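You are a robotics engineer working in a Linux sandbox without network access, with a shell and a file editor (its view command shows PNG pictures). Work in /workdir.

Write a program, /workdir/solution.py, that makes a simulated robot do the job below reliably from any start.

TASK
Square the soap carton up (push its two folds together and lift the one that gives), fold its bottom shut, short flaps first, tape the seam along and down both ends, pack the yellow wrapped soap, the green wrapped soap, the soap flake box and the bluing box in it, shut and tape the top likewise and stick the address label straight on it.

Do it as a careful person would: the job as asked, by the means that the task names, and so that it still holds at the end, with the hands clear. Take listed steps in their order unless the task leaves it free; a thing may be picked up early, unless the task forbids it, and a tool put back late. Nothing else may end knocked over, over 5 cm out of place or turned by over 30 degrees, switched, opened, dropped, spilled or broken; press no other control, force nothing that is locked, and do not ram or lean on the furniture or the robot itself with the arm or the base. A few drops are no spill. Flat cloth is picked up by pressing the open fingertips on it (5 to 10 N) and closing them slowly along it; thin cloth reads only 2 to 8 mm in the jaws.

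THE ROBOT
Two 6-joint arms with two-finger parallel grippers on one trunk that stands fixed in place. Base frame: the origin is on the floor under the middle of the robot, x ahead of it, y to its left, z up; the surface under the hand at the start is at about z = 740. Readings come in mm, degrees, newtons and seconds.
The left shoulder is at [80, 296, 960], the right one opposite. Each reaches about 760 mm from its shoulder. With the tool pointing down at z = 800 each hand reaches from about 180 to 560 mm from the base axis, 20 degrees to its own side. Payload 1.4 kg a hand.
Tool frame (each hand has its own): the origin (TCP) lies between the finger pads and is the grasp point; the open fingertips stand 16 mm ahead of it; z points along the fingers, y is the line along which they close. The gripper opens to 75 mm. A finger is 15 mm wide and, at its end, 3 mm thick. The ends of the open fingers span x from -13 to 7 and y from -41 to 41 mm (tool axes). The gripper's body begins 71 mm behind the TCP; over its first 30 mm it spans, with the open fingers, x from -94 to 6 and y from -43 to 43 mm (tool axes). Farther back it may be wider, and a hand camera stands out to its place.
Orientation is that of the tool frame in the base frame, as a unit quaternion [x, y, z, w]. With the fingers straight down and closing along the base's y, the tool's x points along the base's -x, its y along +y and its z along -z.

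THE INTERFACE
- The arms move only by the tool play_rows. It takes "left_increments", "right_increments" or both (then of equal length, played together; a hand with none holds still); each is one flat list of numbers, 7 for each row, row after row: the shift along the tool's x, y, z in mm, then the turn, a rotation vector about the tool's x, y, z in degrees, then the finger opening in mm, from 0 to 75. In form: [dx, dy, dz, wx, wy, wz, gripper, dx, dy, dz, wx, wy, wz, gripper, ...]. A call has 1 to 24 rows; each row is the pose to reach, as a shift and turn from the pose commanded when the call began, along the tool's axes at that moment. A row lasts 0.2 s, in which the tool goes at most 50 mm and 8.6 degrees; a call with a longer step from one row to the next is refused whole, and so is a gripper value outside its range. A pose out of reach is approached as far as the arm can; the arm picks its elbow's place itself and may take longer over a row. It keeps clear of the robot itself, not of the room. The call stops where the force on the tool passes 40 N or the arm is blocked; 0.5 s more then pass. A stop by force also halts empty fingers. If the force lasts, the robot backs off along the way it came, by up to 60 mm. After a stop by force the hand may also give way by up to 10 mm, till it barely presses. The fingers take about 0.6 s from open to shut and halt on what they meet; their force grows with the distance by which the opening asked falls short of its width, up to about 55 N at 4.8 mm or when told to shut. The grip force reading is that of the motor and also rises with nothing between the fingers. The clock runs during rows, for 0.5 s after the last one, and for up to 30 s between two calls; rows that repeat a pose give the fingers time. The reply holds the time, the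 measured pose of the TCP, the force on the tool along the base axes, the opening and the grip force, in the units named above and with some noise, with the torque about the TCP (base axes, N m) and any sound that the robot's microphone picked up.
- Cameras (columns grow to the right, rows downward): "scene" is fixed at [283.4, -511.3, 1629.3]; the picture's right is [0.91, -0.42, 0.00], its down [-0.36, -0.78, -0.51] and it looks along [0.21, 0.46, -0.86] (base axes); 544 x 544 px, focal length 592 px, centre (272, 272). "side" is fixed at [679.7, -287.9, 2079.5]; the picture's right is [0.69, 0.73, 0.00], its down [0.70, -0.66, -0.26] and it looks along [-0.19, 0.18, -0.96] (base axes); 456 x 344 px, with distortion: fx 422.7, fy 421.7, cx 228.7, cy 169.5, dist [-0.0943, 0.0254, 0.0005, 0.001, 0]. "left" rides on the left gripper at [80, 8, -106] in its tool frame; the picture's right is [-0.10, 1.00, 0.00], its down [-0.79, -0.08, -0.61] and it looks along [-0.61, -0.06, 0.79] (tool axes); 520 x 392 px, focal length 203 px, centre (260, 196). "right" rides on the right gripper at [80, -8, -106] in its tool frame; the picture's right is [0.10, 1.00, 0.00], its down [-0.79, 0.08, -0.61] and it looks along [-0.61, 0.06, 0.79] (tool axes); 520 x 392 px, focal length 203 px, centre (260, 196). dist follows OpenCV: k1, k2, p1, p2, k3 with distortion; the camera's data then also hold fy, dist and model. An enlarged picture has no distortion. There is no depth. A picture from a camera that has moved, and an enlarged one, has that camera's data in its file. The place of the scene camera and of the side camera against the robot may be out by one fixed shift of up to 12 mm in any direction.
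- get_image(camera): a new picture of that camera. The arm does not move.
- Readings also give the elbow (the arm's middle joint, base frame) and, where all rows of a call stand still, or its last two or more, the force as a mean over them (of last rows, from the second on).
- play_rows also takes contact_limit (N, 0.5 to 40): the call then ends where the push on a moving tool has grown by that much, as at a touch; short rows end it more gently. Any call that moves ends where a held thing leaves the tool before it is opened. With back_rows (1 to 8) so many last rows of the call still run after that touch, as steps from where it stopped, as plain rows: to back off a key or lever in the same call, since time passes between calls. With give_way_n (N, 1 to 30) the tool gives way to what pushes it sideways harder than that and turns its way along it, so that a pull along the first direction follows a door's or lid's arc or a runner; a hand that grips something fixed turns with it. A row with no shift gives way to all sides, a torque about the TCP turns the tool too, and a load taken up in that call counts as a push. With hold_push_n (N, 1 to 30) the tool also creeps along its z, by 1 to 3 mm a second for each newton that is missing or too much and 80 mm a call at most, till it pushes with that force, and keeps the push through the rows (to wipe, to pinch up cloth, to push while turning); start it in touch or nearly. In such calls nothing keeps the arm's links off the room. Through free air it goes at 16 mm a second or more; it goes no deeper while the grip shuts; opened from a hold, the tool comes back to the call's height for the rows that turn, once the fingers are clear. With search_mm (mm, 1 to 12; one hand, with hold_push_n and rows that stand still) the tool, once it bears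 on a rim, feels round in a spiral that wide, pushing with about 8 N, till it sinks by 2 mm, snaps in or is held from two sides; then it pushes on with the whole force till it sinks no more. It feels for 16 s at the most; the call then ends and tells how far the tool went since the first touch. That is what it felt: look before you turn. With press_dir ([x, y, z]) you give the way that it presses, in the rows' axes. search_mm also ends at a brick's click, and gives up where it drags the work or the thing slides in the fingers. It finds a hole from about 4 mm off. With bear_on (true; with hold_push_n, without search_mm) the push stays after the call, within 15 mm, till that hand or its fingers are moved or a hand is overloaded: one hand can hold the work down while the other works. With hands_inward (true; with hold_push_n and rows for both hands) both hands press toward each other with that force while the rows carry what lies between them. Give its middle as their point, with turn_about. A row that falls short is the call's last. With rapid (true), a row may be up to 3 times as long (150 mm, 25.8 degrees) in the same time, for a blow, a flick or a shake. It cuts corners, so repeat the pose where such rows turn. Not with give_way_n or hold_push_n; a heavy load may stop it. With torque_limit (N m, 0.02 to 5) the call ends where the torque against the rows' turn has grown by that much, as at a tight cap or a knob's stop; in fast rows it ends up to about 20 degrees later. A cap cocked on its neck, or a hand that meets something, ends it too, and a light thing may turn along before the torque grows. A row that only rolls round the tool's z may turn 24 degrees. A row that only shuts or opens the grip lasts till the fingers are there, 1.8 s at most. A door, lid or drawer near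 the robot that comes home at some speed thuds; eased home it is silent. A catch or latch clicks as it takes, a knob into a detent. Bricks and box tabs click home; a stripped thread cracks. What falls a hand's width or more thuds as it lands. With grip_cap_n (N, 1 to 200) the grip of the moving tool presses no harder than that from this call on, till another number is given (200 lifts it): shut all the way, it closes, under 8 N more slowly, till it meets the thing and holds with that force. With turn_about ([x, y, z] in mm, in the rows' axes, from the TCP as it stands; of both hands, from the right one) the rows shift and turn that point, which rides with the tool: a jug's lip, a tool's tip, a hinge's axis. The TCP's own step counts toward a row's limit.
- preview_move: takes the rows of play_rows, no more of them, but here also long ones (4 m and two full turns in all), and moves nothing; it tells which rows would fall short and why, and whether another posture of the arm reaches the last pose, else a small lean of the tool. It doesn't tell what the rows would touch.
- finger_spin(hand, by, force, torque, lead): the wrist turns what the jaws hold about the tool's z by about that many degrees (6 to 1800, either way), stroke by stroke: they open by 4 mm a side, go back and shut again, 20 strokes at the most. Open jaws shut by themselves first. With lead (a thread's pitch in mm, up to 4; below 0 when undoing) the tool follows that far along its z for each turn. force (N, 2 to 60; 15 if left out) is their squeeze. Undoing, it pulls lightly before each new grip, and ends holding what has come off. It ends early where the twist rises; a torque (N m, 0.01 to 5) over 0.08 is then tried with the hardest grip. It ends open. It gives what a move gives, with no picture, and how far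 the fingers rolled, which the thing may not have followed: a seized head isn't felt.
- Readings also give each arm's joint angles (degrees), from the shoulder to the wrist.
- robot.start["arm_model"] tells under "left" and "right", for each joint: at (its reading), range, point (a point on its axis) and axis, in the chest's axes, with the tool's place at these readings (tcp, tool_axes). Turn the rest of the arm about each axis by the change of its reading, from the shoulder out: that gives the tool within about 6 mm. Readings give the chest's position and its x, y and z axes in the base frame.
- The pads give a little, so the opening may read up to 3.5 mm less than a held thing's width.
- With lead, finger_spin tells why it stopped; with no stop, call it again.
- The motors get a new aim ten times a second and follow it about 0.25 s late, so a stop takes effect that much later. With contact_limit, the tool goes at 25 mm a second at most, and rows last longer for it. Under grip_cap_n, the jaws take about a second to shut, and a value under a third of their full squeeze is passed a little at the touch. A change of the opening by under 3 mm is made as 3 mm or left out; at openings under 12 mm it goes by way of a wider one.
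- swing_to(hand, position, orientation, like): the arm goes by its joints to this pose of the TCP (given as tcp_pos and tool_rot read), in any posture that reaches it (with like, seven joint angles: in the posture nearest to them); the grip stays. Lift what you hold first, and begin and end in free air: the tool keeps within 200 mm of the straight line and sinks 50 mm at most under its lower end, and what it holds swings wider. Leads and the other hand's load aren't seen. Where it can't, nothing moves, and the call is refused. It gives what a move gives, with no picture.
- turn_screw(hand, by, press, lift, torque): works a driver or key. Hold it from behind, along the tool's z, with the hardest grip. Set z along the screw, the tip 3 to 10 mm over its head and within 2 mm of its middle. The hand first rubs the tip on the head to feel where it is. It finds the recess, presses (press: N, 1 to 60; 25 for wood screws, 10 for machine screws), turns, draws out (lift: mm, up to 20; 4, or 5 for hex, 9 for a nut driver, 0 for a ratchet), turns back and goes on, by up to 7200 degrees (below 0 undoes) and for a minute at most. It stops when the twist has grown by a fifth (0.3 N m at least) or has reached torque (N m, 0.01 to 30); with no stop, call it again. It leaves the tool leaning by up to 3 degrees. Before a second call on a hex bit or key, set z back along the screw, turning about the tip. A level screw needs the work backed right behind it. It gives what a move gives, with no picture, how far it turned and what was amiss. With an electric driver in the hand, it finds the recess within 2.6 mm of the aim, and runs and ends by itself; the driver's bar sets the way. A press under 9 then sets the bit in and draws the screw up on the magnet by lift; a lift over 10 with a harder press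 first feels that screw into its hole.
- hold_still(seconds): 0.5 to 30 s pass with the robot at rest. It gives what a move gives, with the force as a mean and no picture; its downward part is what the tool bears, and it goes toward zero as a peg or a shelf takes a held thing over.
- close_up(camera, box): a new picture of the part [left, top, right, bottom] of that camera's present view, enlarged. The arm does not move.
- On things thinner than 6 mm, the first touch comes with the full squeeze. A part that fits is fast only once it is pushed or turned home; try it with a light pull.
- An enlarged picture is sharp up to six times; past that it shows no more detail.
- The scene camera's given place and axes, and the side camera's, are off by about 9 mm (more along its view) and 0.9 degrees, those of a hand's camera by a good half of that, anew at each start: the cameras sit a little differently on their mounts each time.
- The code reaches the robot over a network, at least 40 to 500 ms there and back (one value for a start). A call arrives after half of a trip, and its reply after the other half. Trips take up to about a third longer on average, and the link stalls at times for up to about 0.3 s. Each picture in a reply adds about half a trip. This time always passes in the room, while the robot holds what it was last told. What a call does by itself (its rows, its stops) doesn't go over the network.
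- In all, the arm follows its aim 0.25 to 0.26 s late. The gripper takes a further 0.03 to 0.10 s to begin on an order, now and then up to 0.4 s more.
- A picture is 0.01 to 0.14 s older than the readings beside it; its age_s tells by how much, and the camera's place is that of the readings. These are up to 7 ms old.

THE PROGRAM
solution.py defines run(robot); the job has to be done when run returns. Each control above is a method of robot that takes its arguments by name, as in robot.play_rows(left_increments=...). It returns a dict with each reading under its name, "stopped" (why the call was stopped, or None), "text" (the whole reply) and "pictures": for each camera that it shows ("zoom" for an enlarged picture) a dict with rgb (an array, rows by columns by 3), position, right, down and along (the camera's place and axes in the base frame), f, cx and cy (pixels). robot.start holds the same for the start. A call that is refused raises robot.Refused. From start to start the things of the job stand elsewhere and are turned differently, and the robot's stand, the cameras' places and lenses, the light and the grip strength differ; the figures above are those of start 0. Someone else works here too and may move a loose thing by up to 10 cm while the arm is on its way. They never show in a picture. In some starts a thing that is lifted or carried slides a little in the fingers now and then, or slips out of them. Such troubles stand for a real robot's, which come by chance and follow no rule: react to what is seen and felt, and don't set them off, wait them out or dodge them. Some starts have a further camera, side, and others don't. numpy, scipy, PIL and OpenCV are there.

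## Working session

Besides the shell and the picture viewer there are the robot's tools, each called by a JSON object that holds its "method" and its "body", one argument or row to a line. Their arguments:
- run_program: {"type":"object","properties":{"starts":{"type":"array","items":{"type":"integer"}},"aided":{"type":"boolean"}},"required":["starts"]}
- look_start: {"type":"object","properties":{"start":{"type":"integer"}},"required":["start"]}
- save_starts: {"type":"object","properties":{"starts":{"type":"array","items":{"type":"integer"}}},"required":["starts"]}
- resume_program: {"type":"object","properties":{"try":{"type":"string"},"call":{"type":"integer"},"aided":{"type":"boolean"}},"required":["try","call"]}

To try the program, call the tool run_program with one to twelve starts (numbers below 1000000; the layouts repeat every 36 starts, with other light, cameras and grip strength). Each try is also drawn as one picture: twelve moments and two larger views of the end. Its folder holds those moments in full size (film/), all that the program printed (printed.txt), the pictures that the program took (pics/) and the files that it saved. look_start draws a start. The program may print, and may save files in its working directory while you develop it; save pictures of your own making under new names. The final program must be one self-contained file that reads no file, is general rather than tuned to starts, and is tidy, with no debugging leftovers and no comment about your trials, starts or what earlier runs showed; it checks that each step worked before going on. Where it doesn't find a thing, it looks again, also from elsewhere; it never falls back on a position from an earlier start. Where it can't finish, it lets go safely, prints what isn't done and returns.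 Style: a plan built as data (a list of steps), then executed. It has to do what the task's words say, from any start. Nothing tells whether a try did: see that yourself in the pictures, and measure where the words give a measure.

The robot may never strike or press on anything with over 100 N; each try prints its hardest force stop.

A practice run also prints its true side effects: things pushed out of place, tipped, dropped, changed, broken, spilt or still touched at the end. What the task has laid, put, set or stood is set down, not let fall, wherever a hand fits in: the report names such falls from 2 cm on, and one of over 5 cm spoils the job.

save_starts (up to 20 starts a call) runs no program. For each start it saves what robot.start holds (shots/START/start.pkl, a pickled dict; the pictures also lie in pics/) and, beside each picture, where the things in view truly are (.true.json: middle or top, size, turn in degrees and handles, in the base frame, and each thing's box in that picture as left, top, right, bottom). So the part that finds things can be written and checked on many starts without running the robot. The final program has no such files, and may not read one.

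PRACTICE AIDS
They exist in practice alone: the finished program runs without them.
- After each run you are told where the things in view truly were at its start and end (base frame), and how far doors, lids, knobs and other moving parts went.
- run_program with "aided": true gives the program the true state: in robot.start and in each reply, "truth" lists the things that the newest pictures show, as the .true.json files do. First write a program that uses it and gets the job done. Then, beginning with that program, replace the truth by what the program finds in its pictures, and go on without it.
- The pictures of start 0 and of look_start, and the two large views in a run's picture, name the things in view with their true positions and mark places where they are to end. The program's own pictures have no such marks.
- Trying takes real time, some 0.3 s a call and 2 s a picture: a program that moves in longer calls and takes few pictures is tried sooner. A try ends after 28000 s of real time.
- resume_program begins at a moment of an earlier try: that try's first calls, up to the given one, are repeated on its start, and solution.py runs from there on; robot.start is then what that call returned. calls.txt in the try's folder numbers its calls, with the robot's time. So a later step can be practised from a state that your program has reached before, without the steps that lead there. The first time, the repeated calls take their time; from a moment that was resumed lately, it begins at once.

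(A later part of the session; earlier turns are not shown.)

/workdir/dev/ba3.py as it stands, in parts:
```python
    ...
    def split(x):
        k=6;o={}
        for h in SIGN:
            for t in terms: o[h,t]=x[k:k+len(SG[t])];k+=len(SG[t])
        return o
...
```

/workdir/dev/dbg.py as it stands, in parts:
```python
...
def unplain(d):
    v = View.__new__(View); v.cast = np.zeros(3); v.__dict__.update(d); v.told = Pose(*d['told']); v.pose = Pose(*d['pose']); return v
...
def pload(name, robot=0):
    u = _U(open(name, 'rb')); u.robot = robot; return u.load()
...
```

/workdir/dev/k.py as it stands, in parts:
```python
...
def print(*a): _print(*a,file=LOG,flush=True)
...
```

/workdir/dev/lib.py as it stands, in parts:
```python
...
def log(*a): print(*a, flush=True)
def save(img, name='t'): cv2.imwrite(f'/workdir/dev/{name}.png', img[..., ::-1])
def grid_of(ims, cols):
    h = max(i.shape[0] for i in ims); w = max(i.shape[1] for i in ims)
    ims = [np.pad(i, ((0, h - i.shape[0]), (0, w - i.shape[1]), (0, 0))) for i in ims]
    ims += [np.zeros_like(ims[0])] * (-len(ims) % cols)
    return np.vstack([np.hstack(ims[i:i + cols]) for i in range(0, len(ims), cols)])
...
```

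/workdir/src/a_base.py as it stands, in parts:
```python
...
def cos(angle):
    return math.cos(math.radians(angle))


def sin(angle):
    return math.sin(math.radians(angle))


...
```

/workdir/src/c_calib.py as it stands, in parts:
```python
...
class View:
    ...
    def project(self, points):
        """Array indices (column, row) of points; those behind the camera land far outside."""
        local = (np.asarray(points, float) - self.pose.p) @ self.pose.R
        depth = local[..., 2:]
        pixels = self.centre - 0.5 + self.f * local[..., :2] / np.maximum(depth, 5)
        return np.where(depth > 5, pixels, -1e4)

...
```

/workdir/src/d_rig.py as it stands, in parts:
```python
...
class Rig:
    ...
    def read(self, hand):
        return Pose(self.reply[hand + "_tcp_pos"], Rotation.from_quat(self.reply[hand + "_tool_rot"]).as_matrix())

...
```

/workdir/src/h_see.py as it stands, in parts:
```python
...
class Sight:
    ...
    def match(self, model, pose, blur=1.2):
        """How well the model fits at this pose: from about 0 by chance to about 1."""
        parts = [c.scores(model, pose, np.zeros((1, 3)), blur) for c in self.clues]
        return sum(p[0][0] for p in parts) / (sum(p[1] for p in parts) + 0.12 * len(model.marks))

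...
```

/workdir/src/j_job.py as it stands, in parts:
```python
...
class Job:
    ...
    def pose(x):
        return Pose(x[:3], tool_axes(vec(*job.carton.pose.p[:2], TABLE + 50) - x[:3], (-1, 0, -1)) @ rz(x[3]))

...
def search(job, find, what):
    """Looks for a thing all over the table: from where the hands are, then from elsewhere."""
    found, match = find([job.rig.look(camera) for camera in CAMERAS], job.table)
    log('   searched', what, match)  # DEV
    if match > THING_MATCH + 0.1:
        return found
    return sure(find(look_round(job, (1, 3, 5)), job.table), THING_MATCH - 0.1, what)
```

{"method": "run_program", "body": {
  "starts": [0,1,2,3],
  "aided": true
}}

```text
start 0: the program ran to its end; ended at 827 s after 373 calls; force stops 0; side effects: order flakes is still touched; picture: runs/062_start0/film.png
truly, at the start (base frame, mm): soap carton middle [400.0, -65.0, 742.0], turned -90.0 degrees; wrapped soap middle [345.0, 318.0, 759.0], turned -5.0 degrees; soap carton inside top [355.0, -65.0, 828.0], turned -90.0 degrees; wrapped soap middle [252.0, 228.0, 759.0], turned -19.0 degrees; soap flake box middle [425.0, 140.0, 759.0], turned 0.0 degrees; bluing box middle [449.0, 272.0, 756.0], turned -96.0 degrees; address label middle [545.0, 195.0, 815.0], turned -90.0 degrees; soap carton left bottom flap middle [310.0, -30.0, 749.0], turned to 0.0 degrees (shut 90.0, open 0.0); soap carton front bottom flap middle [306.0, -65.0, 742.0], turned to 0.0 degrees (shut 90.0, open 0.0); soap carton left wall middle [400.0, -30.0, 749.0], turned to 2.0 degrees (shut 90.0, open 0.0); soap carton left top flap middle [490.0, -30.0, 749.0], turned to 0.0 degrees (shut 90.0, open 0.0); soap carton back bottom flap middle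 [306.0, -235.0, 752.0], turned to 0.0 degrees (shut 90.0, open 0.0); soap carton front top flap middle [494.0, -65.0, 742.0], turned to 0.0 degrees (shut 90.0, open 0.0); soap carton back wall middle [400.0, -235.0, 752.0], turned to 178.0 degrees (shut 90.0, open 0.0); soap carton right bottom flap middle [310.0, -270.0, 745.0], turned to -0.0 degrees (shut 90.0, open 0.0); label feeder middle [571.0, 195.0, 777.0], turned -90.0 degrees
truly, at the end (base frame, mm): soap carton middle [473.0, -125.0, 792.0], turned -57.0 degrees; wrapped soap middle [447.0, -174.0, 767.0], turned 121.0 degrees; soap carton inside top [400.0, -172.0, 748.0], turned -57.0 degrees; wrapped soap middle [380.0, -211.0, 766.0], turned 123.0 degrees; soap flake box middle [302.0, 82.0, 768.0], turned -140.0 degrees; bluing box middle [449.0, 272.0, 756.0], turned -96.0 degrees; address label middle [545.0, 195.0, 815.0], turned -90.0 degrees; soap carton back top flap middle [329.0, -222.0, 886.0], turned to -0.9 degrees (shut 90.0, open 0.0); soap carton right top flap middle [467.0, -276.0, 882.0], turned to -0.0 degrees (shut 90.0, open 0.0); soap carton front top flap middle [473.0, -126.0, 886.0], turned to 1.3 degrees (shut 90.0, open 0.0); soap carton left wall middle [335.0, -71.0, 792.0], turned to 88.7 degrees (shut 90.0, open 0.0); soap carton left top flap middle [335.0, -71.0, 882.0], turned to 0.2 degrees (shut 90.0, open 0.0); soap carton back wall middle [329.0, -222.0, 792.0], turned to 91.3 degrees (shut 90.0, open 0.0); soap carton right wall middle [467.0, -276.0, 792.0], turned to 88.7 degrees (shut 90.0, open 0.0); soap carton left bottom flap middle [359.0, -106.0, 752.0], turned to 98.9 degrees (shut 90.0, open 0.0); soap carton back bottom flap middle [366.0, -199.0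, 742.0], turned to 90.3 degrees (shut 90.0, open 0.0)
truly, parts that move: soap carton left bottom flap turns from 90 (shut) to 0 (open) degrees: 0 at the start, 0 to 172 on the way, 98.9 at the end; soap carton front bottom flap turns from 90 (shut) to 0 (open) degrees: 0 at the start, -1.3 to 90.8 on the way, 90.4 at the end; soap carton left wall turns from 90 (shut) to 0 (open) degrees: 2 at the start, 2 to 135 on the way, 88.7 at the end; soap carton left top flap turns from 90 (shut) to 0 (open) degrees: 0 at the start, 0 to 0.2 on the way, 0.2 at the end; soap carton back bottom flap turns from 90 (shut) to 0 (open) degrees: 0 at the start, -0.8 to 90.7 on the way, 90.3 at the end; soap carton front top flap turns from 90 (shut) to 0 (open) degrees: 0 at the start, 0 to 1.7 on the way, 1.3 at the end; soap carton back wall turns from 90 (shut) to 0 (open) degrees: 178 at the start, 45 to 178 on the way, 91.3 at the end; soap carton right bottom flap turns from 90 (shut) to 0 (open) degrees: -0 at the start, -0 to 172 on the way, 90.7 at the end
make room: stopped: stopped in row 10 (left hand): the held thing left the tool; the commanded pose is now the measured one
pack the soap flake box: something is in the way of the soap flake box
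dev: stopped

start 1: the program ran to its end; ended at 690 s after 280 calls; force stops 0; side effects: none; picture: runs/062_start1/film.png
truly, at the start (base frame, mm): soap carton middle [448.0, -150.0, 742.0], turned -84.0 degrees; wrapped soap middle [374.0, 199.0, 759.0], turned -93.0 degrees; soap carton inside top [404.0, -155.0, 828.0], turned -84.0 degrees; wrapped soap middle [598.0, 207.0, 759.0], turned 152.0 degrees; soap flake box middle [429.0, 49.0, 759.0], turned -112.0 degrees; bluing box middle [529.0, 54.0, 756.0], turned 117.0 degrees; address label middle [630.0, 73.0, 815.0], turned -95.0 degrees; soap carton left bottom flap middle [355.0, -125.0, 749.0], turned to 0.0 degrees (shut 90.0, open 0.0); soap carton front bottom flap middle [355.0, -160.0, 742.0], turned to 0.0 degrees (shut 90.0, open 0.0); soap carton left wall middle [445.0, -115.0, 749.0], turned to 2.0 degrees (shut 90.0, open 0.0); soap carton back bottom flap middle [374.0, -329.0, 752.0], turned to 0.0 degrees (shut 90.0, open 0.0); soap carton left top flap middle [534.0, -105.0, 749.0], turned to 0.0 degrees (shut 90.0, open 0.0); soap carton right bottom flap middle [381.0, -363.0, 745.0], turned to -0.0 degrees (shut 90.0, open 0.0); label feeder middle [655.0, 71.0, 777.0], turned -95.0 degrees; soap carton front top flap middle [542.0, -140.0, 742.0], turned to 0.0 degrees (shut 90.0, open 0.0); soap carton back wall middle [467.0, -319.0, 752.0], turned to 178.0 degrees (shut 90.0, open 0.0)
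truly, at the end (base frame, mm): soap carton middle [359.0, -199.0, 876.0], turned -49.0 degrees; wrapped soap middle [374.0, 199.0, 759.0], turned -93.0 degrees; soap carton inside top [424.0, -141.0, 921.0], turned -49.0 degrees; wrapped soap middle [598.0, 207.0, 759.0], turned 152.0 degrees; soap flake box middle [464.0, 161.0, 759.0], turned -119.0 degrees; bluing box middle [529.0, 54.0, 756.0], turned 117.0 degrees; address label middle [630.0, 73.0, 815.0], turned -95.0 degrees; soap carton front bottom flap middle [391.0, -170.0, 927.0], turned to 90.8 degrees (shut 90.0, open 0.0); soap carton left bottom flap middle [372.0, -83.0, 913.0], turned to 103.2 degrees (shut 90.0, open 0.0); soap carton left wall middle [345.0, -51.0, 876.0], turned to 89.0 degrees (shut 90.0, open 0.0); soap carton front top flap middle [359.0, -198.0, 783.0], turned to 0.9 degrees (shut 90.0, open 0.0); soap carton right bottom flap middle [478.0, -202.0, 914.0], turned to 102.6 degrees (shut 90.0, open 0.0); soap carton back bottom flap middle [459.0, -114.0, 927.0], turned to 90.7 degrees (shut 90.0, open 0.0); soap carton right wall middle [506.0, -234.0, 876.0], turned to 89.0 degrees (shut 90.0, open 0.0); soap carton back wall middle [491.0, -86.0, 876.0], turned to 91.0 degrees (shut 90.0, open 0.0); soap carton right top flap middle [505.0, -234.0, 787.0], turned to -0.0 degrees (shut 90.0, open 0.0)
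truly, parts that move: soap carton left bottom flap turns from 90 (shut) to 0 (open) degrees: 0 at the start, 0 to 172 on the way, 103.2 at the end; soap carton front bottom flap turns from 90 (shut) to 0 (open) degrees: 0 at the start, -0.4 to 90.8 on the way, 90.8 at the end; soap carton left wall turns from 90 (shut) to 0 (open) degrees: 2 at the start, 2 to 134.9 on the way, 89 at the end; soap carton back bottom flap turns from 90 (shut) to 0 (open) degrees: 0 at the start, -0.7 to 90.8 on the way, 90.7 at the end; soap carton left top flap turns from 90 (shut) to 0 (open) degrees: 0 at the start, 0 to 0 on the way, -0 at the end; soap carton right bottom flap turns from 90 (shut) to 0 (open) degrees: -0 at the start, -0 to 172 on the way, 102.6 at the end; soap carton front top flap turns from 90 (shut) to 0 (open) degrees: 0 at the start, 0 to 1.6 on the way, 0.9 at the end; soap carton back wall turns from 90 (shut) to 0 (open) degrees: 178 at the start, 45.1 to 178 on the way, 91 at the end
tape the bottom: the tape does not run the whole way
tape the bottom: the tape does not run the whole way
dev: stopped

start 2: the program ran to its end; ended at 591 s after 292 calls; force stops 0; side effects: none; picture: runs/062_start2/film.png
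truly, at the start (base frame, mm): wrapped soap middle [510.0, 161.0, 759.0], turned -49.0 degrees; soap carton inside top [452.0, -219.0, 828.0], turned -84.0 degrees; wrapped soap middle [328.0, -54.0, 759.0], turned -176.0 degrees; soap flake box middle [351.0, 194.0, 759.0], turned 128.0 degrees; bluing box middle [352.0, 73.0, 756.0], turned -64.0 degrees; address label middle [633.0, 57.0, 815.0], turned -89.0 degrees; soap carton left bottom flap middle [403.0, -189.0, 749.0], turned to 0.0 degrees (shut 90.0, open 0.0); soap carton front bottom flap middle [403.0, -224.0, 742.0], turned to 0.0 degrees (shut 90.0, open 0.0); soap carton left wall middle [493.0, -179.0, 749.0], turned to 2.0 degrees (shut 90.0, open 0.0); soap carton back bottom flap middle [421.0, -393.0, 752.0], turned to 0.0 degrees (shut 90.0, open 0.0); soap carton left top flap middle [582.0, -170.0, 749.0], turned to 0.0 degrees (shut 90.0, open 0.0); soap carton front top flap middle [590.0, -205.0, 742.0], turned to 0.0 degrees (shut 90.0, open 0.0); soap carton back wall middle [514.0, -383.0, 752.0], turned to 178.0 degrees (shut 90.0, open 0.0); soap carton right bottom flap middle [428.0, -427.0, 745.0], turned to -0.0 degrees (shut 90.0, open 0.0); soap carton right wall middle [517.0, -418.0, 745.0], turned to 2.0 degrees (shut 90.0, open 0.0); soap carton back top flap middle [607.0, -374.0, 752.0], turned to -0.0 degrees (shut 90.0, open 0.0)
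truly, at the end (base frame, mm): soap carton middle [355.0, -208.0, 876.0], turned -49.0 degrees; wrapped soap middle [510.0, 161.0, 759.0], turned -49.0 degrees; soap carton inside top [421.0, -152.0, 921.0], turned -49.0 degrees; wrapped soap middle [444.0, 261.0, 759.0], turned -180.0 degrees; soap flake box middle [351.0, 194.0, 759.0], turned 128.0 degrees; bluing box middle [352.0, 73.0, 756.0], turned -64.0 degrees; address label middle [633.0, 57.0, 815.0], turned -89.0 degrees; soap carton front bottom flap middle [387.0, -180.0, 927.0], turned to 90.6 degrees (shut 90.0, open 0.0); soap carton left bottom flap middle [370.0, -94.0, 914.0], turned to 102.2 degrees (shut 90.0, open 0.0); soap carton front top flap middle [355.0, -208.0, 783.0], turned to 0.8 degrees (shut 90.0, open 0.0); soap carton left wall middle [343.0, -61.0, 876.0], turned to 88.1 degrees (shut 90.0, open 0.0); soap carton right bottom flap middle [475.0, -214.0, 914.0], turned to 102.3 degrees (shut 90.0, open 0.0); soap carton back bottom flap middle [457.0, -128.0, 927.0], turned to 90.6 degrees (shut 90.0, open 0.0); soap carton right wall middle [502.0, -247.0, 876.0], turned to 88.1 degrees (shut 90.0, open 0.0); soap carton back wall middle [490.0, -100.0, 876.0], turned to 91.9 degrees (shut 90.0, open 0.0); soap carton right top flap middle [501.0, -247.0, 787.0], turned to -0.0 degrees (shut 90.0, open 0.0)
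truly, parts that move: soap carton left bottom flap turns from 90 (shut) to 0 (open) degrees: 0 at the start, 0 to 172 on the way, 102.2 at the end; soap carton front bottom flap turns from 90 (shut) to 0 (open) degrees: 0 at the start, -0.2 to 90.6 on the way, 90.6 at the end; soap carton left wall turns from 90 (shut) to 0 (open) degrees: 2 at the start, 2 to 134.9 on the way, 88.1 at the end; soap carton back bottom flap turns from 90 (shut) to 0 (open) degrees: 0 at the start, -1.2 to 90.6 on the way, 90.6 at the end; soap carton left top flap turns from 90 (shut) to 0 (open) degrees: 0 at the start, 0 to 0 on the way, -0 at the end; soap carton front top flap turns from 90 (shut) to 0 (open) degrees: 0 at the start, 0 to 1.3 on the way, 0.8 at the end; soap carton back wall turns from 90 (shut) to 0 (open) degrees: 178 at the start, 45.1 to 178 on the way, 91.9 at the end; soap carton right bottom flap turns from 90 (shut) to 0 (open) degrees: -0 at the start, -0 to 172 on the way, 102.3 at the end
tape the bottom: the tape does not run the whole way
tape the bottom: the tape does not run the whole way
dev: stopped

start 3: the program ran to its end; ended at 795 s after 307 calls; force stops 0; side effects: none; picture: runs/062_start3/film.png
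truly, at the start (base frame, mm): soap carton middle [426.0, -214.0, 742.0], turned -92.0 degrees; wrapped soap middle [344.0, -10.0, 759.0], turned -73.0 degrees; soap carton inside top [381.0, -213.0, 828.0], turned -92.0 degrees; wrapped soap middle [346.0, 176.0, 759.0], turned -72.0 degrees; soap flake box middle [468.0, -20.0, 759.0], turned 24.0 degrees; bluing box middle [458.0, 89.0, 756.0], turned 156.0 degrees; address label middle [589.0, 108.0, 815.0], turned -104.0 degrees; soap carton left bottom flap middle [337.0, -176.0, 749.0], turned to 0.0 degrees (shut 90.0, open 0.0); soap carton front bottom flap middle [332.0, -211.0, 742.0], turned to 0.0 degrees (shut 90.0, open 0.0); soap carton left wall middle [427.0, -179.0, 749.0], turned to 2.0 degrees (shut 90.0, open 0.0); soap carton back bottom flap middle [327.0, -381.0, 752.0], turned to 0.0 degrees (shut 90.0, open 0.0); soap carton back wall middle [420.0, -384.0, 752.0], turned to 178.0 degrees (shut 90.0, open 0.0); soap carton left top flap middle [517.0, -182.0, 749.0], turned to 0.0 degrees (shut 90.0, open 0.0); soap carton front top flap middle [520.0, -217.0, 742.0], turned to 0.0 degrees (shut 90.0, open 0.0); soap carton right bottom flap middle [329.0, -416.0, 745.0], turned to -0.0 degrees (shut 90.0, open 0.0); soap carton right wall middle [419.0, -419.0, 745.0], turned to 2.0 degrees (shut 90.0, open 0.0)
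truly, at the end (base frame, mm): soap carton middle [352.0, -211.0, 876.0], turned -56.0 degrees; wrapped soap middle [433.0, 203.0, 759.0], turned -98.0 degrees; soap carton inside top [425.0, -163.0, 921.0], turned -56.0 degrees; wrapped soap middle [346.0, 176.0, 759.0], turned -72.0 degrees; soap flake box middle [524.0, 238.0, 759.0], turned 82.0 degrees; bluing box middle [321.0, 78.0, 756.0], turned 61.0 degrees; address label middle [589.0, 108.0, 815.0], turned -104.0 degrees; soap carton front bottom flap middle [388.0, -187.0, 927.0], turned to 90.5 degrees (shut 90.0, open 0.0); soap carton front top flap middle [353.0, -211.0, 783.0], turned to 1.4 degrees (shut 90.0, open 0.0); soap carton right bottom flap middle [472.0, -231.0, 913.0], turned to 103.2 degrees (shut 90.0, open 0.0); soap carton right wall middle [494.0, -267.0, 876.0], turned to 87.8 degrees (shut 90.0, open 0.0); soap carton left bottom flap middle [381.0, -100.0, 913.0], turned to 103.4 degrees (shut 90.0, open 0.0); soap carton left wall middle [359.0, -64.0, 876.0], turned to 87.8 degrees (shut 90.0, open 0.0); soap carton back bottom flap middle [464.0, -144.0, 927.0], turned to 90.4 degrees (shut 90.0, open 0.0); soap carton right top flap middle [494.0, -267.0, 787.0], turned to -0.0 degrees (shut 90.0, open 0.0); soap carton back wall middle [500.0, -120.0, 876.0], turned to 92.2 degrees (shut 90.0, open 0.0)
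truly, parts that move: soap carton left bottom flap turns from 90 (shut) to 0 (open) degrees: 0 at the start, 0 to 172 on the way, 103.4 at the end; soap carton front bottom flap turns from 90 (shut) to 0 (open) degrees: 0 at the start, -1.5 to 90.6 on the way, 90.5 at the end; soap carton left wall turns from 90 (shut) to 0 (open) degrees: 2 at the start, 2 to 133.8 on the way, 87.8 at the end; soap carton back bottom flap turns from 90 (shut) to 0 (open) degrees: 0 at the start, -3.4 to 90.6 on the way, 90.4 at the end; soap carton back wall turns from 90 (shut) to 0 (open) degrees: 178 at the start, 46.2 to 178 on the way, 92.2 at the end; soap carton left top flap turns from 90 (shut) to 0 (open) degrees: 0 at the start, 0 to 0 on the way, -0 at the end; soap carton front top flap turns from 90 (shut) to 0 (open) degrees: 0 at the start, 0 to 1.4 on the way, 1.4 at the end; soap carton right bottom flap turns from 90 (shut) to 0 (open) degrees: -0 at the start, -0 to 172 on the way, 103.2 at the end
tape the bottom: the tape does not run the whole way
tape the bottom: the tape does not run the whole way
dev: stopped
```

```bash
cd /workdir; grep -h "DONE" runs/062_start0/log.txt | cut -c1-90; for s in 0 1 2 3; do echo == $s; grep -h "^  gun [a-z0-9]* t=\|TROUBLE\|DONE 7" runs/062_start$s/log.txt | head -13 | cut -c1-125 | sed 's/TRUE.*//; s/  */ /g'; done
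```

```text
DONE 0 find the things call 20 t=60.4 real 111 cpu 39
DONE 1 make room call 64 t=145.5 real 184 cpu 52
DONE 2 draw the flat carton near call 75 t=164.4 real 201 cpu 56
DONE 3 square the carton up call 96 t=217.1 real 246 cpu 64
DONE 4 turn it bottom up call 118 t=275.7 real 306 cpu 79
DONE 5 fold the bottom's short flaps call 136 t=320.8 real 353 cpu 90
DONE 6 fold the bottom's far long flap call 155 t=355.4 real 394 cpu 96
DONE 7 fold the bottom's near long flap call 174 t=391.6 real 439 cpu 103
DONE 8 tape the bottom call 251 t=550.6 real 611 cpu 122
DONE 9 turn it upright call 273 t=614.8 real 694 cpu 146
DONE 10 pack the yellow wrapped soap call 313 t=708.7 real 802 cpu 165
DONE 11 pack the green wrapped soap call 353 t=788.1 real 881 cpu 175
== 0
TROUBLE make room stopped: stopped in row 10 (left hand): the held thing left the tool; the commanded pose is now the measure
DONE 7 fold the bottom's near long flap call 174 t=391.6 real 439 cpu 103
 gun ready t=475 [ 1.9 -167.4 -44.9] op 21.8 [] gun err [ 2.2 -3.1 1.6] 
 gun wall t=479 [ 1.9 -136.7 -51.8] op 21.8 ['rip'] 
 gun over t=484 [ -8.8 -86.8 11.6] op 21.8 ['rip', 'rip', 'rip', 'rip'] 
 gun down t=488 [ 0.4 -106. 9.9] op 21.8 ['rip', 'rip', 'rip', 'rip'] 
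 gun mid t=490 [ 0.3 -22.5 9.8] op 21.8 ['rip', 'rip', 'rip', 'rip', 'rip', 'rip'] gun err [ 1.7 -3.8 -1.8] 
 gun end t=503 [ -0.8 109. 13.1] op 21.8 ['rip', 'rip', 'rip', 'rip', 'rip', 'rip', 'rip', 'rip', 'rip'] 
 gun drop t=506 [ -4.4 144.3 -10.7] op 21.8 ['rip', 'rip', 'rip', 'rip', 'rip', 'rip', 'rip', 'rip', 'rip'] 
 gun wall2 t=509 [ -4.5 123.4 -5. ] op 21.8 ['rip', 'rip', 'rip', 'rip', 'rip', 'rip', 'rip', 'rip', 'rip', 'rip'] 
 gun bottom t=511 [ -1.1 124.2 -54. ] op 21.8 ['rip', 'rip', 'rip', 'rip', 'rip', 'rip', 'rip', 'rip', 'rip', 'rip', 'rip'] 
 gun cut t=520 [-0.3 56.6 67. ] op 21.8 ['rip', 'rip', 'rip', 'rip', 'rip', 'rip', 'rip', 'rip', 'rip', 'rip', 'rip', 'snap'
TROUBLE pack the soap flake box something is in the way of the soap flake box [('pack', 1618), ('hand_over', 1612), ('shift_g
== 1
DONE 7 fold the bottom's near long flap call 145 t=384.9 real 448 cpu 122
 gun ready t=467 [ 1.6 -166.1 -48. ] op 22.0 [] gun err [ 2.6 -3.3 2.4] 
 gun wall t=472 [ 0.4 -135.3 -54.2] op 22.0 [] 
 gun over t=477 [ -5.7 -95.1 12.1] op 22.0 ['rip', 'rip', 'rip'] 
 gun down t=481 [ -0.6 -104.2 9.8] op 22.0 ['rip', 'rip', 'rip'] 
 gun mid t=483 [ -1.3 -23.9 9.9] op 22.0 ['rip', 'rip', 'rip', 'rip', 'rip'] gun err [ 2.9 -3.7 -1.2] 
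 gun end t=497 [ 3.4 109.7 14.1] op 22.0 ['rip', 'rip', 'rip', 'rip', 'rip', 'rip', 'rip', 'rip'] 
 gun drop t=500 [ -4.7 143.7 -12.4] op 22.0 ['rip', 'rip', 'rip', 'rip', 'rip', 'rip', 'rip', 'rip', 'rip'] 
 gun wall2 t=504 [ -6.3 124.1 -8.3] op 22.0 ['rip', 'rip', 'rip', 'rip', 'rip', 'rip', 'rip', 'rip', 'rip'] 
 gun bottom t=506 [ -4.1 124.6 -56.4] op 22.0 ['rip', 'rip', 'rip', 'rip', 'rip', 'rip', 'rip', 'rip', 'rip', 'rip'] gun err
 gun cut t=516 [ 0.7 59.2 62.3] op 22.0 ['rip', 'rip', 'rip', 'rip', 'rip', 'rip', 'rip', 'rip', 'rip', 'rip', 'snap'] gun e
TROUBLE tape the bottom the tape does not run the whole way [('tape', 2308)]
 gun ready t=610 [ 1.1 -167.7 -48.2] op 22.0 ['rip', 'rip', 'rip', 'rip', 'rip', 'rip', 'rip', 'rip', 'rip', 'rip', 'snap
== 2
DONE 7 fold the bottom's near long flap call 152 t=323.1 real 397 cpu 88
 gun ready t=400 [ 2.1 -166.2 -49.8] op 22.0 [] gun err [-1.3 -3.6 -0.3] 
 gun wall t=404 [ 1.6 -132.9 -55.4] op 21.7 [] 
 gun over t=408 [ -6.6 -87.3 11. ] op 22.0 ['rip', 'rip'] 
 gun down t=412 [ 0.6 -101.5 8.6] op 22.0 ['rip', 'rip'] 
 gun mid t=414 [ -0.9 -21.8 9.4] op 21.7 ['rip', 'rip', 'rip'] gun err [-0.7 -4.6 -2. ] 
 gun end t=427 [ 2.3 109.4 14. ] op 21.7 ['rip', 'rip', 'rip', 'rip', 'rip', 'rip', 'rip'] 
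 gun drop t=429 [ -5.6 138.9 -2.6] op 21.7 ['rip', 'rip', 'rip', 'rip', 'rip', 'rip', 'rip'] 
 gun wall2 t=432 [ -3.1 126.9 -0.1] op 21.7 ['rip', 'rip', 'rip', 'rip', 'rip', 'rip', 'rip', 'rip'] 
 gun bottom t=434 [ 11.7 128.5 -7.8] op 22.0 ['rip', 'rip', 'rip', 'rip', 'rip', 'rip', 'rip', 'rip'] gun err [ 0.8 -9.6 0
 gun cut t=443 [ 0. 58.9 63.6] op 21.7 ['rip', 'rip', 'rip', 'rip', 'rip', 'rip', 'rip', 'rip', 'snap'] gun err [ 1.4 -9.3 
TROUBLE tape the bottom the tape does not run the whole way [('tape', 2308)]
 gun ready t=523 [ 1.9 -166.2 -48.5] op 21.7 ['rip', 'rip', 'rip', 'rip', 'rip', 'rip', 'rip', 'rip', 'snap'] gun err [-1
== 3
DONE 7 fold the bottom's near long flap call 187 t=517.8 real 594 cpu 176
 gun ready t=573 [ -0.1 -165.8 -48.9] op 21.8 [] gun err [ 1.4 -3.9 4.6] 
 gun wall t=578 [ 0.8 -135.3 -56.3] op 21.8 [] 
 gun over t=583 [ -3.6 -95.9 15.4] op 21.8 ['rip', 'rip'] 
 gun down t=587 [ 3. -106.8 12.4] op 21.8 ['rip', 'rip', 'rip'] 
 gun mid t=589 [ 0.9 -24. 13.7] op 21.8 ['rip', 'rip', 'rip', 'rip'] gun err [ 1.6 -4.7 1.7] 
 gun end t=604 [ 2.7 111.1 17.9] op 21.8 ['rip', 'rip', 'rip', 'rip', 'rip', 'rip', 'rip'] 
 gun drop t=606 [ -2.9 137.7 7.1] op 21.8 ['rip', 'rip', 'rip', 'rip', 'rip', 'rip', 'rip'] 
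 gun wall2 t=610 [ -3.1 122. 12.6] op 21.8 ['rip', 'rip', 'rip', 'rip', 'rip', 'rip', 'rip'] 
 gun bottom t=612 [ 16.2 128.9 -4.4] op 21.8 ['rip', 'rip', 'rip', 'rip', 'rip', 'rip', 'rip', 'rip'] gun err [-2.2 -8.1 3
 gun cut t=622 [-0.5 60.8 67.6] op 21.8 ['rip', 'rip', 'rip', 'rip', 'rip', 'rip', 'rip', 'rip'] gun err [ 5.2 -8.2 4.7] TR
TROUBLE tape the bottom the tape does not run the whole way [('tape', 2308)]
 gun ready t=713 [ 0.7 -166.2 -49.3] op 21.8 ['rip', 'rip', 'rip', 'rip', 'rip', 'rip', 'rip', 'rip', 'snap'] gun err [-0
```

```bash
cd /workdir; grep -h "far'" runs/062_start?/log.txt | grep near | cut -c1-170 | sed 's/  */ /g; s/TRUE.*walls//'; python3 - <<'EOF'
exec(open('/workdir/dev/lib.py').read())
ims=[]
for s in range(4):
    L=[l for l in open('runs/062_start%d/log.txt'%s) if "'far'" in l and "'near'" in l]
    d=pload('runs/062_start%d/%s.pkl'%(s,L[0].split()[0])); V=[unplain(v) for v in d['views']]; box=d['seen'].pose
    for v in V[:3]:
        c=v.project(box((0,0,30))); r=170*v.f/np.linalg.norm(box.p-v.pose.p)
        ims.append(cv2.resize(cv2.getRectSubPix(v.rgb,(int(2*r),int(2*r)),(float(c[0]),float(c[1]))),(330,330),interpolation=cv2.INTER_CUBIC))
save(grid_of([ims[3*s+k] for k in range(3) for s in range(4)],4))
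EOF
```

```text
 v0545_carton m=0.23 slr [ 417.2 -167.5 876.5] 37.1 moved 2 2.1 {'far': 88, 'near': 92} err [-0.1 -3.9 0.5] -0.4 TRUE [ 417.3 -163.6 876. ] yaw 37.5 top [ 0 0 -
 v0545_carton m=0.30 slr [ 413. -149.2 876.5] 39.9 moved 22 7.6 {'far': 87, 'near': 72} err [0.5 0.3 0.5] -0.5 TRUE [ 412.5 -149.5 876. ] yaw 40.4 top [ 0 0 -10
 v0683_carton m=0.36 slr [ 416.8 -147.8 876.5] 39.6 moved 3 0.6 {'far': 88, 'near': 73} err [1. 1.1 0.5] -0.7 TRUE [ 415.7 -148.8 876. ] yaw 40.4 top [ 0 0 -100
 v0467_carton m=0.28 slr [ 398.8 -151.5 876.5] 37.4 moved 28 7.1 {'far': 77, 'near': 74} err [-2.8 -0.3 0.5] 0.1 TRUE [ 401.5 -151.2 876. ] yaw 37.3 top [ 0 0 -
 v0587_carton m=0.31 slr [ 406.8 -153.8 876.5] 39.0 moved 7 1.5 {'far': 87, 'near': 75} err [-0.8 -1.3 0.5] -1.1 TRUE [ 407.5 -152.5 876. ] yaw 40.1 top [ 0 0 -
 v0649_carton m=0.23 slr [ 404.8 -176.8 876.5] 32.0 moved 3 1.7 {'far': 85, 'near': 60} err [-0.5 -1.2 0.5] -0.7 TRUE [ 405.2 -175.5 876. ] yaw 32.7 top [ 0 0 -
 v0789_carton m=0.23 slr [ 403.2 -174.5 876.5] 32.0 moved 2 2.2 {'far': 85, 'near': 61} err [-0.3 0. 0.5] -0.2 TRUE [ 403.5 -174.5 876. ] yaw 32.2 top [ 0 0 -
```

View /workdir/dev/t.png

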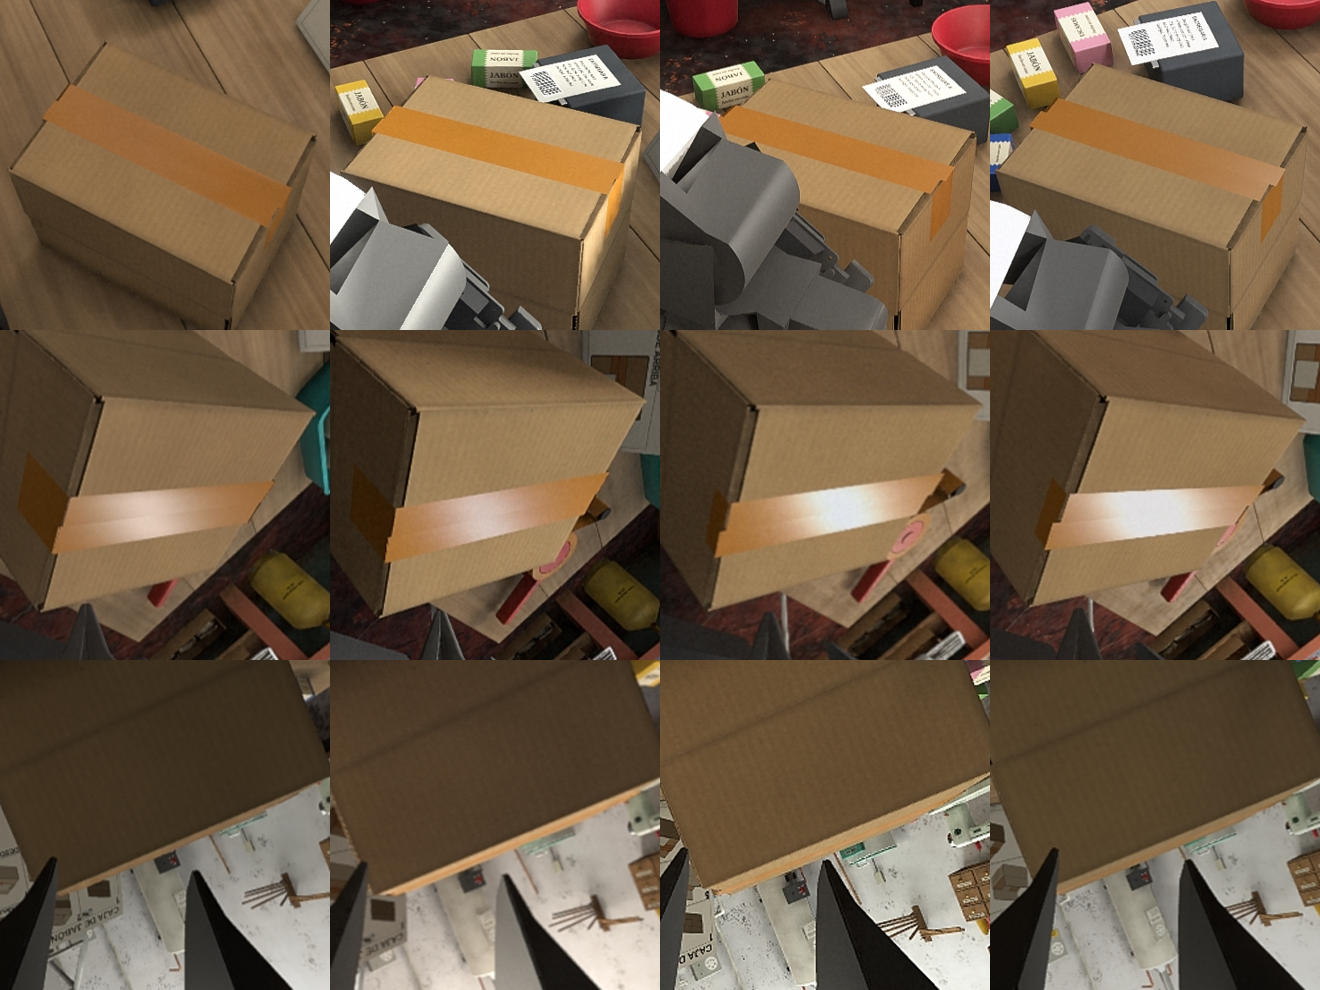

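```bash
cd /workdir; python3 - <<'EOF'
import re,numpy as np
for s in range(4):
    L=open('runs/062_start%d/log.txt'%s).read().split('\n'); ref=None
    for i,l in enumerate(L):
        if l.startswith('  far hold'):
            m=re.search(r'\] ([\d.]+) moved',L[i-1]); p=np.array(re.search(r'\[(.*?)\]',L[i-1])[1].split(),float); y=np.radians(float(m[1])); ref=(p,y); print(s,l.strip(),'seen',p,m[1])
        if re.match(r'  gun (ready|mid|bottom|cut)',l) and 'TRUE' in l:
            t=l.split('TRUE')[1]; q=np.array(re.search(r'\[(.*?)\]',t)[1].split(),float)-ref[0]; c,n=np.cos(ref[1]),np.sin(ref[1])
            print('    ',l.split()[1],re.search(r'\[.*?\]',l)[0],re.search(r'gun err (\[.*?\])',l)[1] if 'gun err' in l else '','carton x %.0f y %.0f z %.0f'%(c*q[0]+n*q[1],-n*q[0]+c*q[1],q[2]),'yaw %.1f'%(float(t.split('yaw')[1].split()[0])-np.degrees(ref[1])),t.split('top')[1].split('walls')[0])
EOF
```

```text
0 far hold [ 62.   41.9  40.7 -58.2] 0.2 seen [ 417.2 -165.2  876.5] 35.0
     ready [   1.9 -167.4  -44.9] [ 2.2 -3.1  1.6] carton x 0 y -1 z -0 yaw -0.4  [   0    0 -100] 
     mid [  0.3 -22.5   9.8] [ 1.7 -3.8 -1.8] carton x -0 y -1 z -0 yaw -0.4  [   0    0 -100] 
     bottom [ -1.1 124.2 -54. ] [ 3.  -8.4  4.1] carton x 1 y -3 z -0 yaw 1.7  [   0    0 -100] 
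     cut [-0.3 56.6 67. ] [ 0.7 -5.2  0.2] carton x 1 y 1 z -0 yaw 2.5  [   0    0 -100] 
1 far hold [ 58.6  47.   43.5 -51.8] 0.2 seen [ 418.  -170.5  876.5] 32.3
     ready [   1.6 -166.1  -48. ] [ 2.6 -3.3  2.4] carton x -1 y -2 z -0 yaw 0.7  [   0    0 -100] 
     mid [ -1.3 -23.9   9.9] [ 2.9 -3.7 -1.2] carton x -2 y -1 z -0 yaw 0.7  [   0    0 -100] 
     bottom [ -4.1 124.6 -56.4] [ 3.  -9.6  5.3] carton x -2 y -2 z -0 yaw 0.7  [   0    0 -100] 
     cut [ 0.7 59.2 62.3] [ 3.6 -7.9  0.9] carton x 6 y 21 z -0 yaw 8.1  [   0    0 -100] 
1 far hold [ 60.  40.  40. -60.] 0.0 seen [ 415.2 -145.5  876.5] 40.2
     ready [   1.1 -167.7  -48.2] [ 1.9 -3.1  2.4] carton x -2 y -2 z -0 yaw 0.2  [   0    0 -100] 
     mid [ -0.8 -21.   10.2] [ 2.1 -4.1 -1.1] carton x -1 y -2 z -0 yaw 0.2  [   0    0 -100] 
     bottom [ -4.5 123.6 -56.4] [ 1.7 -9.2  5.2] carton x -2 y -2 z -0 yaw 0.2  [   0    0 -100] 
     cut [ 0.6 58.8 64.6] [ 2.6 -8.1  1. ] carton x -2 y -3 z -0 yaw 0.2  [   0    0 -100] 
2 far hold [ 72.5  48.9  43.5 -55.4] 0.4 seen [ 405.2 -178.8  876.5] 30.3
     ready [   2.1 -166.2  -49.8] [-1.3 -3.6 -0.3] carton x -0 y 0 z -0 yaw 1.2  [   0    0 -100] 
     mid [ -0.9 -21.8   9.4] [-0.7 -4.6 -2. ] carton x -0 y 0 z -0 yaw 1.2  [   0    0 -100] 
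     bottom [ 11.7 128.5  -7.8] [ 0.8 -9.6  0.2] carton x 5 y 1 z -0 yaw 1.2  [   0    0 -100] 
     cut [ 0.  58.9 63.6] [ 1.4 -9.3  0.6] carton x 11 y 25 z 1 yaw 7.0  [  -1   -1 -100] 
2 far hold [ 60.  40.  40. -60.] 0.0 seen [ 401.  -149.2  876.5] 37.5
     ready [   1.9 -166.2  -48.5] [-1.4 -3.7 -0.1] carton x -1 y -2 z -0 yaw -0.2  [   0    0 -100] 
     mid [ -1.9 -19.7   9.5] [-1.3 -5.2 -2.3] carton x -1 y -3 z -0 yaw -0.2  [   0    0 -100] 
     bottom [ -4.4 120.2 -56.8] [ -3.7 -10.    6.2] carton x 3 y -7 z -0 yaw 2.6  [   0    0 -100] 
     cut [-0.4 56.3 65. ] [-1.2 -9.2  0.5] carton x 3 y -7 z -0 yaw 2.6  [   0    0 -100] 
3 far hold [ 60.  40.  40. -60.] 0.0 seen [ 407.  -178.8  876.5] 33.7
     ready [  -0.1 -165.8  -48.9] [ 1.4 -3.9  4.6] carton x -1 y -1 z -0 yaw -0.2  [   0    0 -100] 
     mid [  0.9 -24.   13.7] [ 1.6 -4.7  1.7] carton x -1 y -1 z -0 yaw -0.2  [   0    0 -100] 
     bottom [ 16.2 128.9  -4.4] [-2.2 -8.1  3.4] carton x 6 y -1 z -0 yaw -0.2  [   0    0 -100] 
     cut [-0.5 60.8 67.6] [ 5.2 -8.2  4.7] carton x 0 y 4 z -0 yaw -0.2  [   0    0 -100] 
3 far hold [ 60.  40.  40. -60.] 0.0 seen [ 404.  -173.   876.5] 34.2
     ready [   0.7 -166.2  -49.3] [-0.4 -4.8  3. ] carton x -0 y -4 z -0 yaw -1.5  [   0    0 -100] 
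     mid [  0.9 -22.9  12. ] [-0.7 -4.9 -0.1] carton x -0 y -3 z -0 yaw -1.5  [   0    0 -100] 
     bottom [ 13.8 125.   -6. ] [-3.5 -9.3  2.2] carton x 6 y -4 z -0 yaw -1.5  [   0    0 -100] 
     cut [-0.3 59.9 66.1] [ 3.  -8.5  3.3] carton x 0 y 1 z 3 yaw -1.2  [   2   -2 -100] 
```

```bash
cd /workdir
ls runs/062_start3/pics | grep -c png; grep -n "close_up" runs/062_start3/calls.txt | awk -F'[ :]+' '{print $2,$3,$4,$5,$6,$7}' | sed -n '1,400p' | awk '$0 ~ /(61[0-9]|60[0-9])\./' | head; ls runs/062_start3/pics | tail -5; tail -3 runs/062_start3/calls.txt | cut -c1-200
```

```text
109
229 612.9 s close_up  
348_zoom.png
349_zoom.json
349_zoom.png
350_scene.json
350_scene.png
305 790.6 s close_up
306 791.3 s close_up
307 795.0 s get_image
```

```bash
cd /workdir; python3 - <<'EOF'
import cv2,glob,json,numpy as np,re
ims=[]
for s,t in ((3,612),(2,434),(1,506)):
    calls=[l.split() for l in open('runs/062_start%d/calls.txt'%s) if re.search('close_up|get_image',l)]
    k=min(range(len(calls)),key=lambda i:abs(float(calls[i][1])-t-0.7))
    pics=[p for p in sorted(glob.glob('runs/062_start%d/pics/*.png'%s)) if '/000_' not in p]
    print(len(calls),len(pics),pics[k]); im=cv2.imread(pics[k]); h,w=im.shape[:2]
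    ims.append(cv2.resize(im[int(h*.1):int(h*.6),int(w*.05):int(w*.55)],(480,480),interpolation=cv2.INTER_CUBIC))
cv2.imwrite('dev/t.png',np.hstack(ims))
EOF
```

```text
105 105 runs/062_start3/pics/268_zoom.png
102 102 runs/062_start2/pics/246_zoom.png
102 102 runs/062_start1/pics/237_zoom.png
```

View /workdir/dev/t.png

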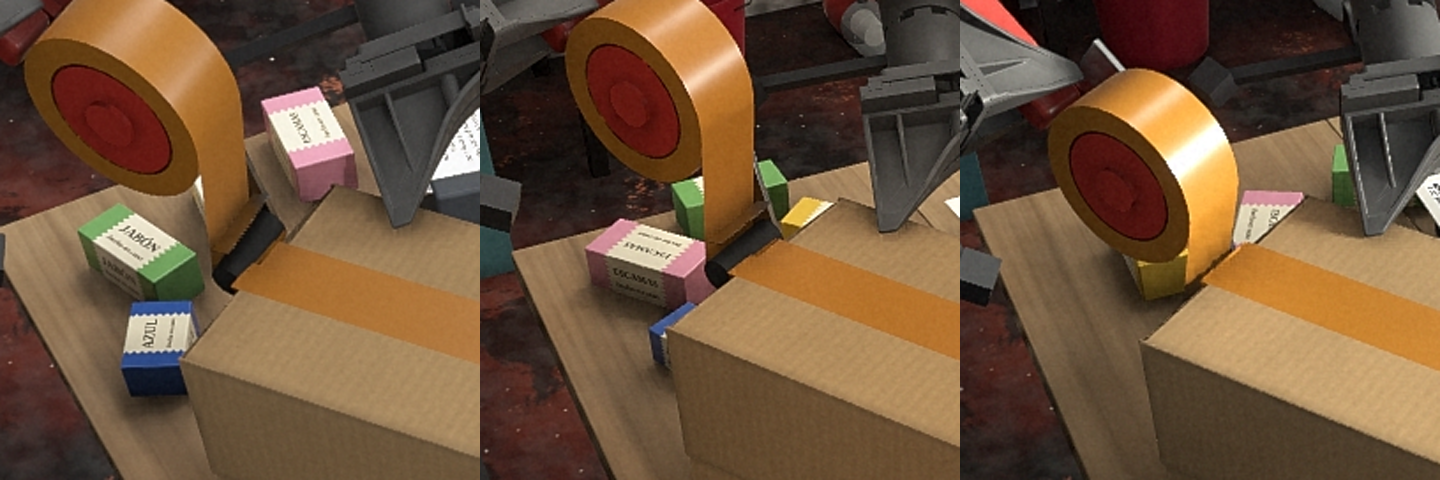

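```bash
cd /workdir; dev/lg 062 0 | awk '/--- 1 make/,/DONE 1 /' | grep -v " plan " | cut -c1-175; dev/lg 062 0 | awk '/--- 9 /,0' | grep -v " plan \|carry [lr]\|pinched [lr]\|put . " | cut -c1-160 | sed 's/ TRUE.*top/ top/'; dev/lg 062 0 | grep "put l" | tail -2
```

```text
--- 1 make room
places [370 -70 740] 8.0 route 2 work [418 -175 740] cost 4.8 0.2
 v0064_thing m=0.83 sl [432.2 140.5 759 ] moved 2 0.7 soap flake box err [-1.1 -1.1 0 ] -0.6 tilt 0
STOP ['stopped in row 10 (left hand): the held thing left the tool; the commanded pose is now the measured one']
TROUBLE make room stopped: stopped in row 10 (left hand): the held thing left the tool; the commanded pose is now the measured one [('make_room', 1723), ('shift_good', 1604), 
 l t=82 p [462.9 82.4 1029.5] err [0 0 0] [0 0 0] F [-3 0.7 -2 ] op 25.5 room 56
 r t=82 p [365.7 -88.3 996.4] err [0.6 -0.5 0.7] [0.1 -0.1 -0.1] F [0.3 -0.8 0.8] op 75.1 room 10
 v0090_carton m=0.36 slr [411 -151.4 746.5] 0.7 moved 1 0.2 wall 2 err [-0.4 -2.8 -0.5] 0.1 TRUE [411.4 -148.6 747 ] yaw 0.6 top [100 1 0] walls 2.0 {}
places [370 -70 740] 8.0 route 2 work [418 -175 740] cost 4.8 0.2
 v0100_thing m=0.13 sl [432.2 132 759 ] moved 8 3.5 soap flake box err [-17.3 9.2 -7 ] 62.9 tilt 90
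 searched soap flake box 0.629802951888174
 v0110_thing m=0.82 sl [448.8 122.2 766 ] moved 1 0.8 soap flake box err [-0.8 -0.5 0 ] -0.6 tilt 90
 put l t=139 p [251.9 358.4 760.5] err [-2.8 -0.5 1.6] [-0.1 0.3 0 ] F [0.1 0.6 4.6] op 37.4 room 27
 put r t=139 p [254.2 -355.1 948.8] err [-1 -0.4 -3.1] [0.4 -0.1 0.1] F [1.5 -0.9 -0.5] op 75.1 room 7
DONE 1 make room call 64 t=145.5 real 184 cpu 52
--- 9 turn it upright
 pinch left [52.6 37.5 -18.2] 0.0
 pinch right [56.3 49.7 -18 ] 0.3
 weak 0.19
 v0560_carton m=0.19 slr [418 -166.8 876.5] 36.5 moved 1 0.6 err [0.9 -3.3 0.5] -1.0 top [0 0 -100] walls 88.7 {'bb': 91, 'fb'
 misses [-0.3 -0 1 ] [0.1 -0 2.9]
 pinched top [0 -1 -100] walls 88.7 {'bb': 91, 'fb': 91, 'ft': 1, 'lb': 103, 'rb': 103}
 carry top [-52 -36 78] walls 88.7 {'fb': 91, 'ft': 1, 'lb': 102, 'rb': 100}
 carry top [-46 -32 83] walls 88.7 {'fb': 91, 'ft': 1, 'lb': 101, 'rb': 100}
 carry top [0 0 100] walls 88.7 {'fb': 91, 'ft': 1, 'lb': 101, 'rb': 99}
 weak 0.22
 v0598_carton m=0.22 slr [411.2 -174.2 792.2] 33.5 moved 7 1.5 err [-1.4 -2.1 0.2] 0.2 top [0 0 100] walls 88.7 {'bb': 90, 'ft
DONE 9 turn it upright call 273 t=614.8 real 694 cpu 146
--- 10 pack the yellow wrapped soap
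 v0623_thing m=0.88 sl [351.8 320.5 759 ] moved 1 0.0 wrapped soap err [0.2 1.7 0 ] -0.2 tilt 0
 weak 0.21
 v0652_carton m=0.21 slr [416.5 -176.5 792.2] 33.8 moved 6 0.3 err [3.9 -4.4 0.2] 0.5 top [0 0 100] walls 88.7 {'fb': 91, 'ft'
 v0673_thing m=0.75 sr [310.2 79.8 759 ] moved 3 1.1 wrapped soap err [1.2 -0.6 0 ] 0.5 tilt 0
 v0705_thing m=0.55 sr [458.5 -173.6 766 ] moved 3 0.8 wrapped soap err [-0.1 -2.5 -3 ] 1.4 tilt 7
DONE 10 pack the yellow wrapped soap call 313 t=708.7 real 802 cpu 165
--- 11 pack the green wrapped soap
 v0713_thing m=0.94 sl [259.5 227.8 759 ] moved 2 0.0 wrapped soap err [0 -0.1 0 ] 0.3 tilt 0
 v0740_carton m=0.26 slr [412.8 -175.8 792.2] 33.5 moved 4 0.3 err [0.1 -3.6 0.2] 0.2 top [0 0 100] walls 88.7 {'fb': 91, 'ft'
 v0753_thing m=0.75 sr [309.5 79 759 ] moved 3 0.0 wrapped soap err [1.5 -1.3 0 ] 0.4 tilt 0
 v0784_thing m=0.79 sr [391.6 -213.6 766 ] moved 5 0.0 wrapped soap err [-0.5 -3.8 0 ] -0.1 tilt 4
DONE 11 pack the green wrapped soap call 353 t=788.1 real 881 cpu 175
--- 12 pack the soap flake box
 v0794_thing m=0.87 sl [251 362.5 766 ] moved 2 0.8 soap flake box err [-0.1 0.8 0 ] 0.2 tilt 90
TROUBLE pack the soap flake box something is in the way of the soap flake box [('pack', 1618), ('hand_over', 1612), ('shift_good', 1604), ('put', 1561)]
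 l t=827 p [322 88.1 789.8] err [1.9 4.2 -1.8] [1.2 -0.3 -0 ] F [0.2 -2.3 -3.3] op 37.4 room 26
 r t=827 p [404.6 -221.4 973.8] err [0.9 1.1 0.8] [1 -0.4 0.3] F [0.4 -0.2 -1.4] op 52.9 room 2
 put l t=779 p [330.5 323.3 998.8] err [0.8 -0.3 2.5] [-0.1 -0.2 0 ] F [1.4 -0.3 -0.6] op 65.9 room 12
 put l t=825 p [323.2 83.9 787.2] err [6.1 4 25.7] [1.3 -1.9 0.4] F [-2.3 2 18.2] op 37.4 room 27
```

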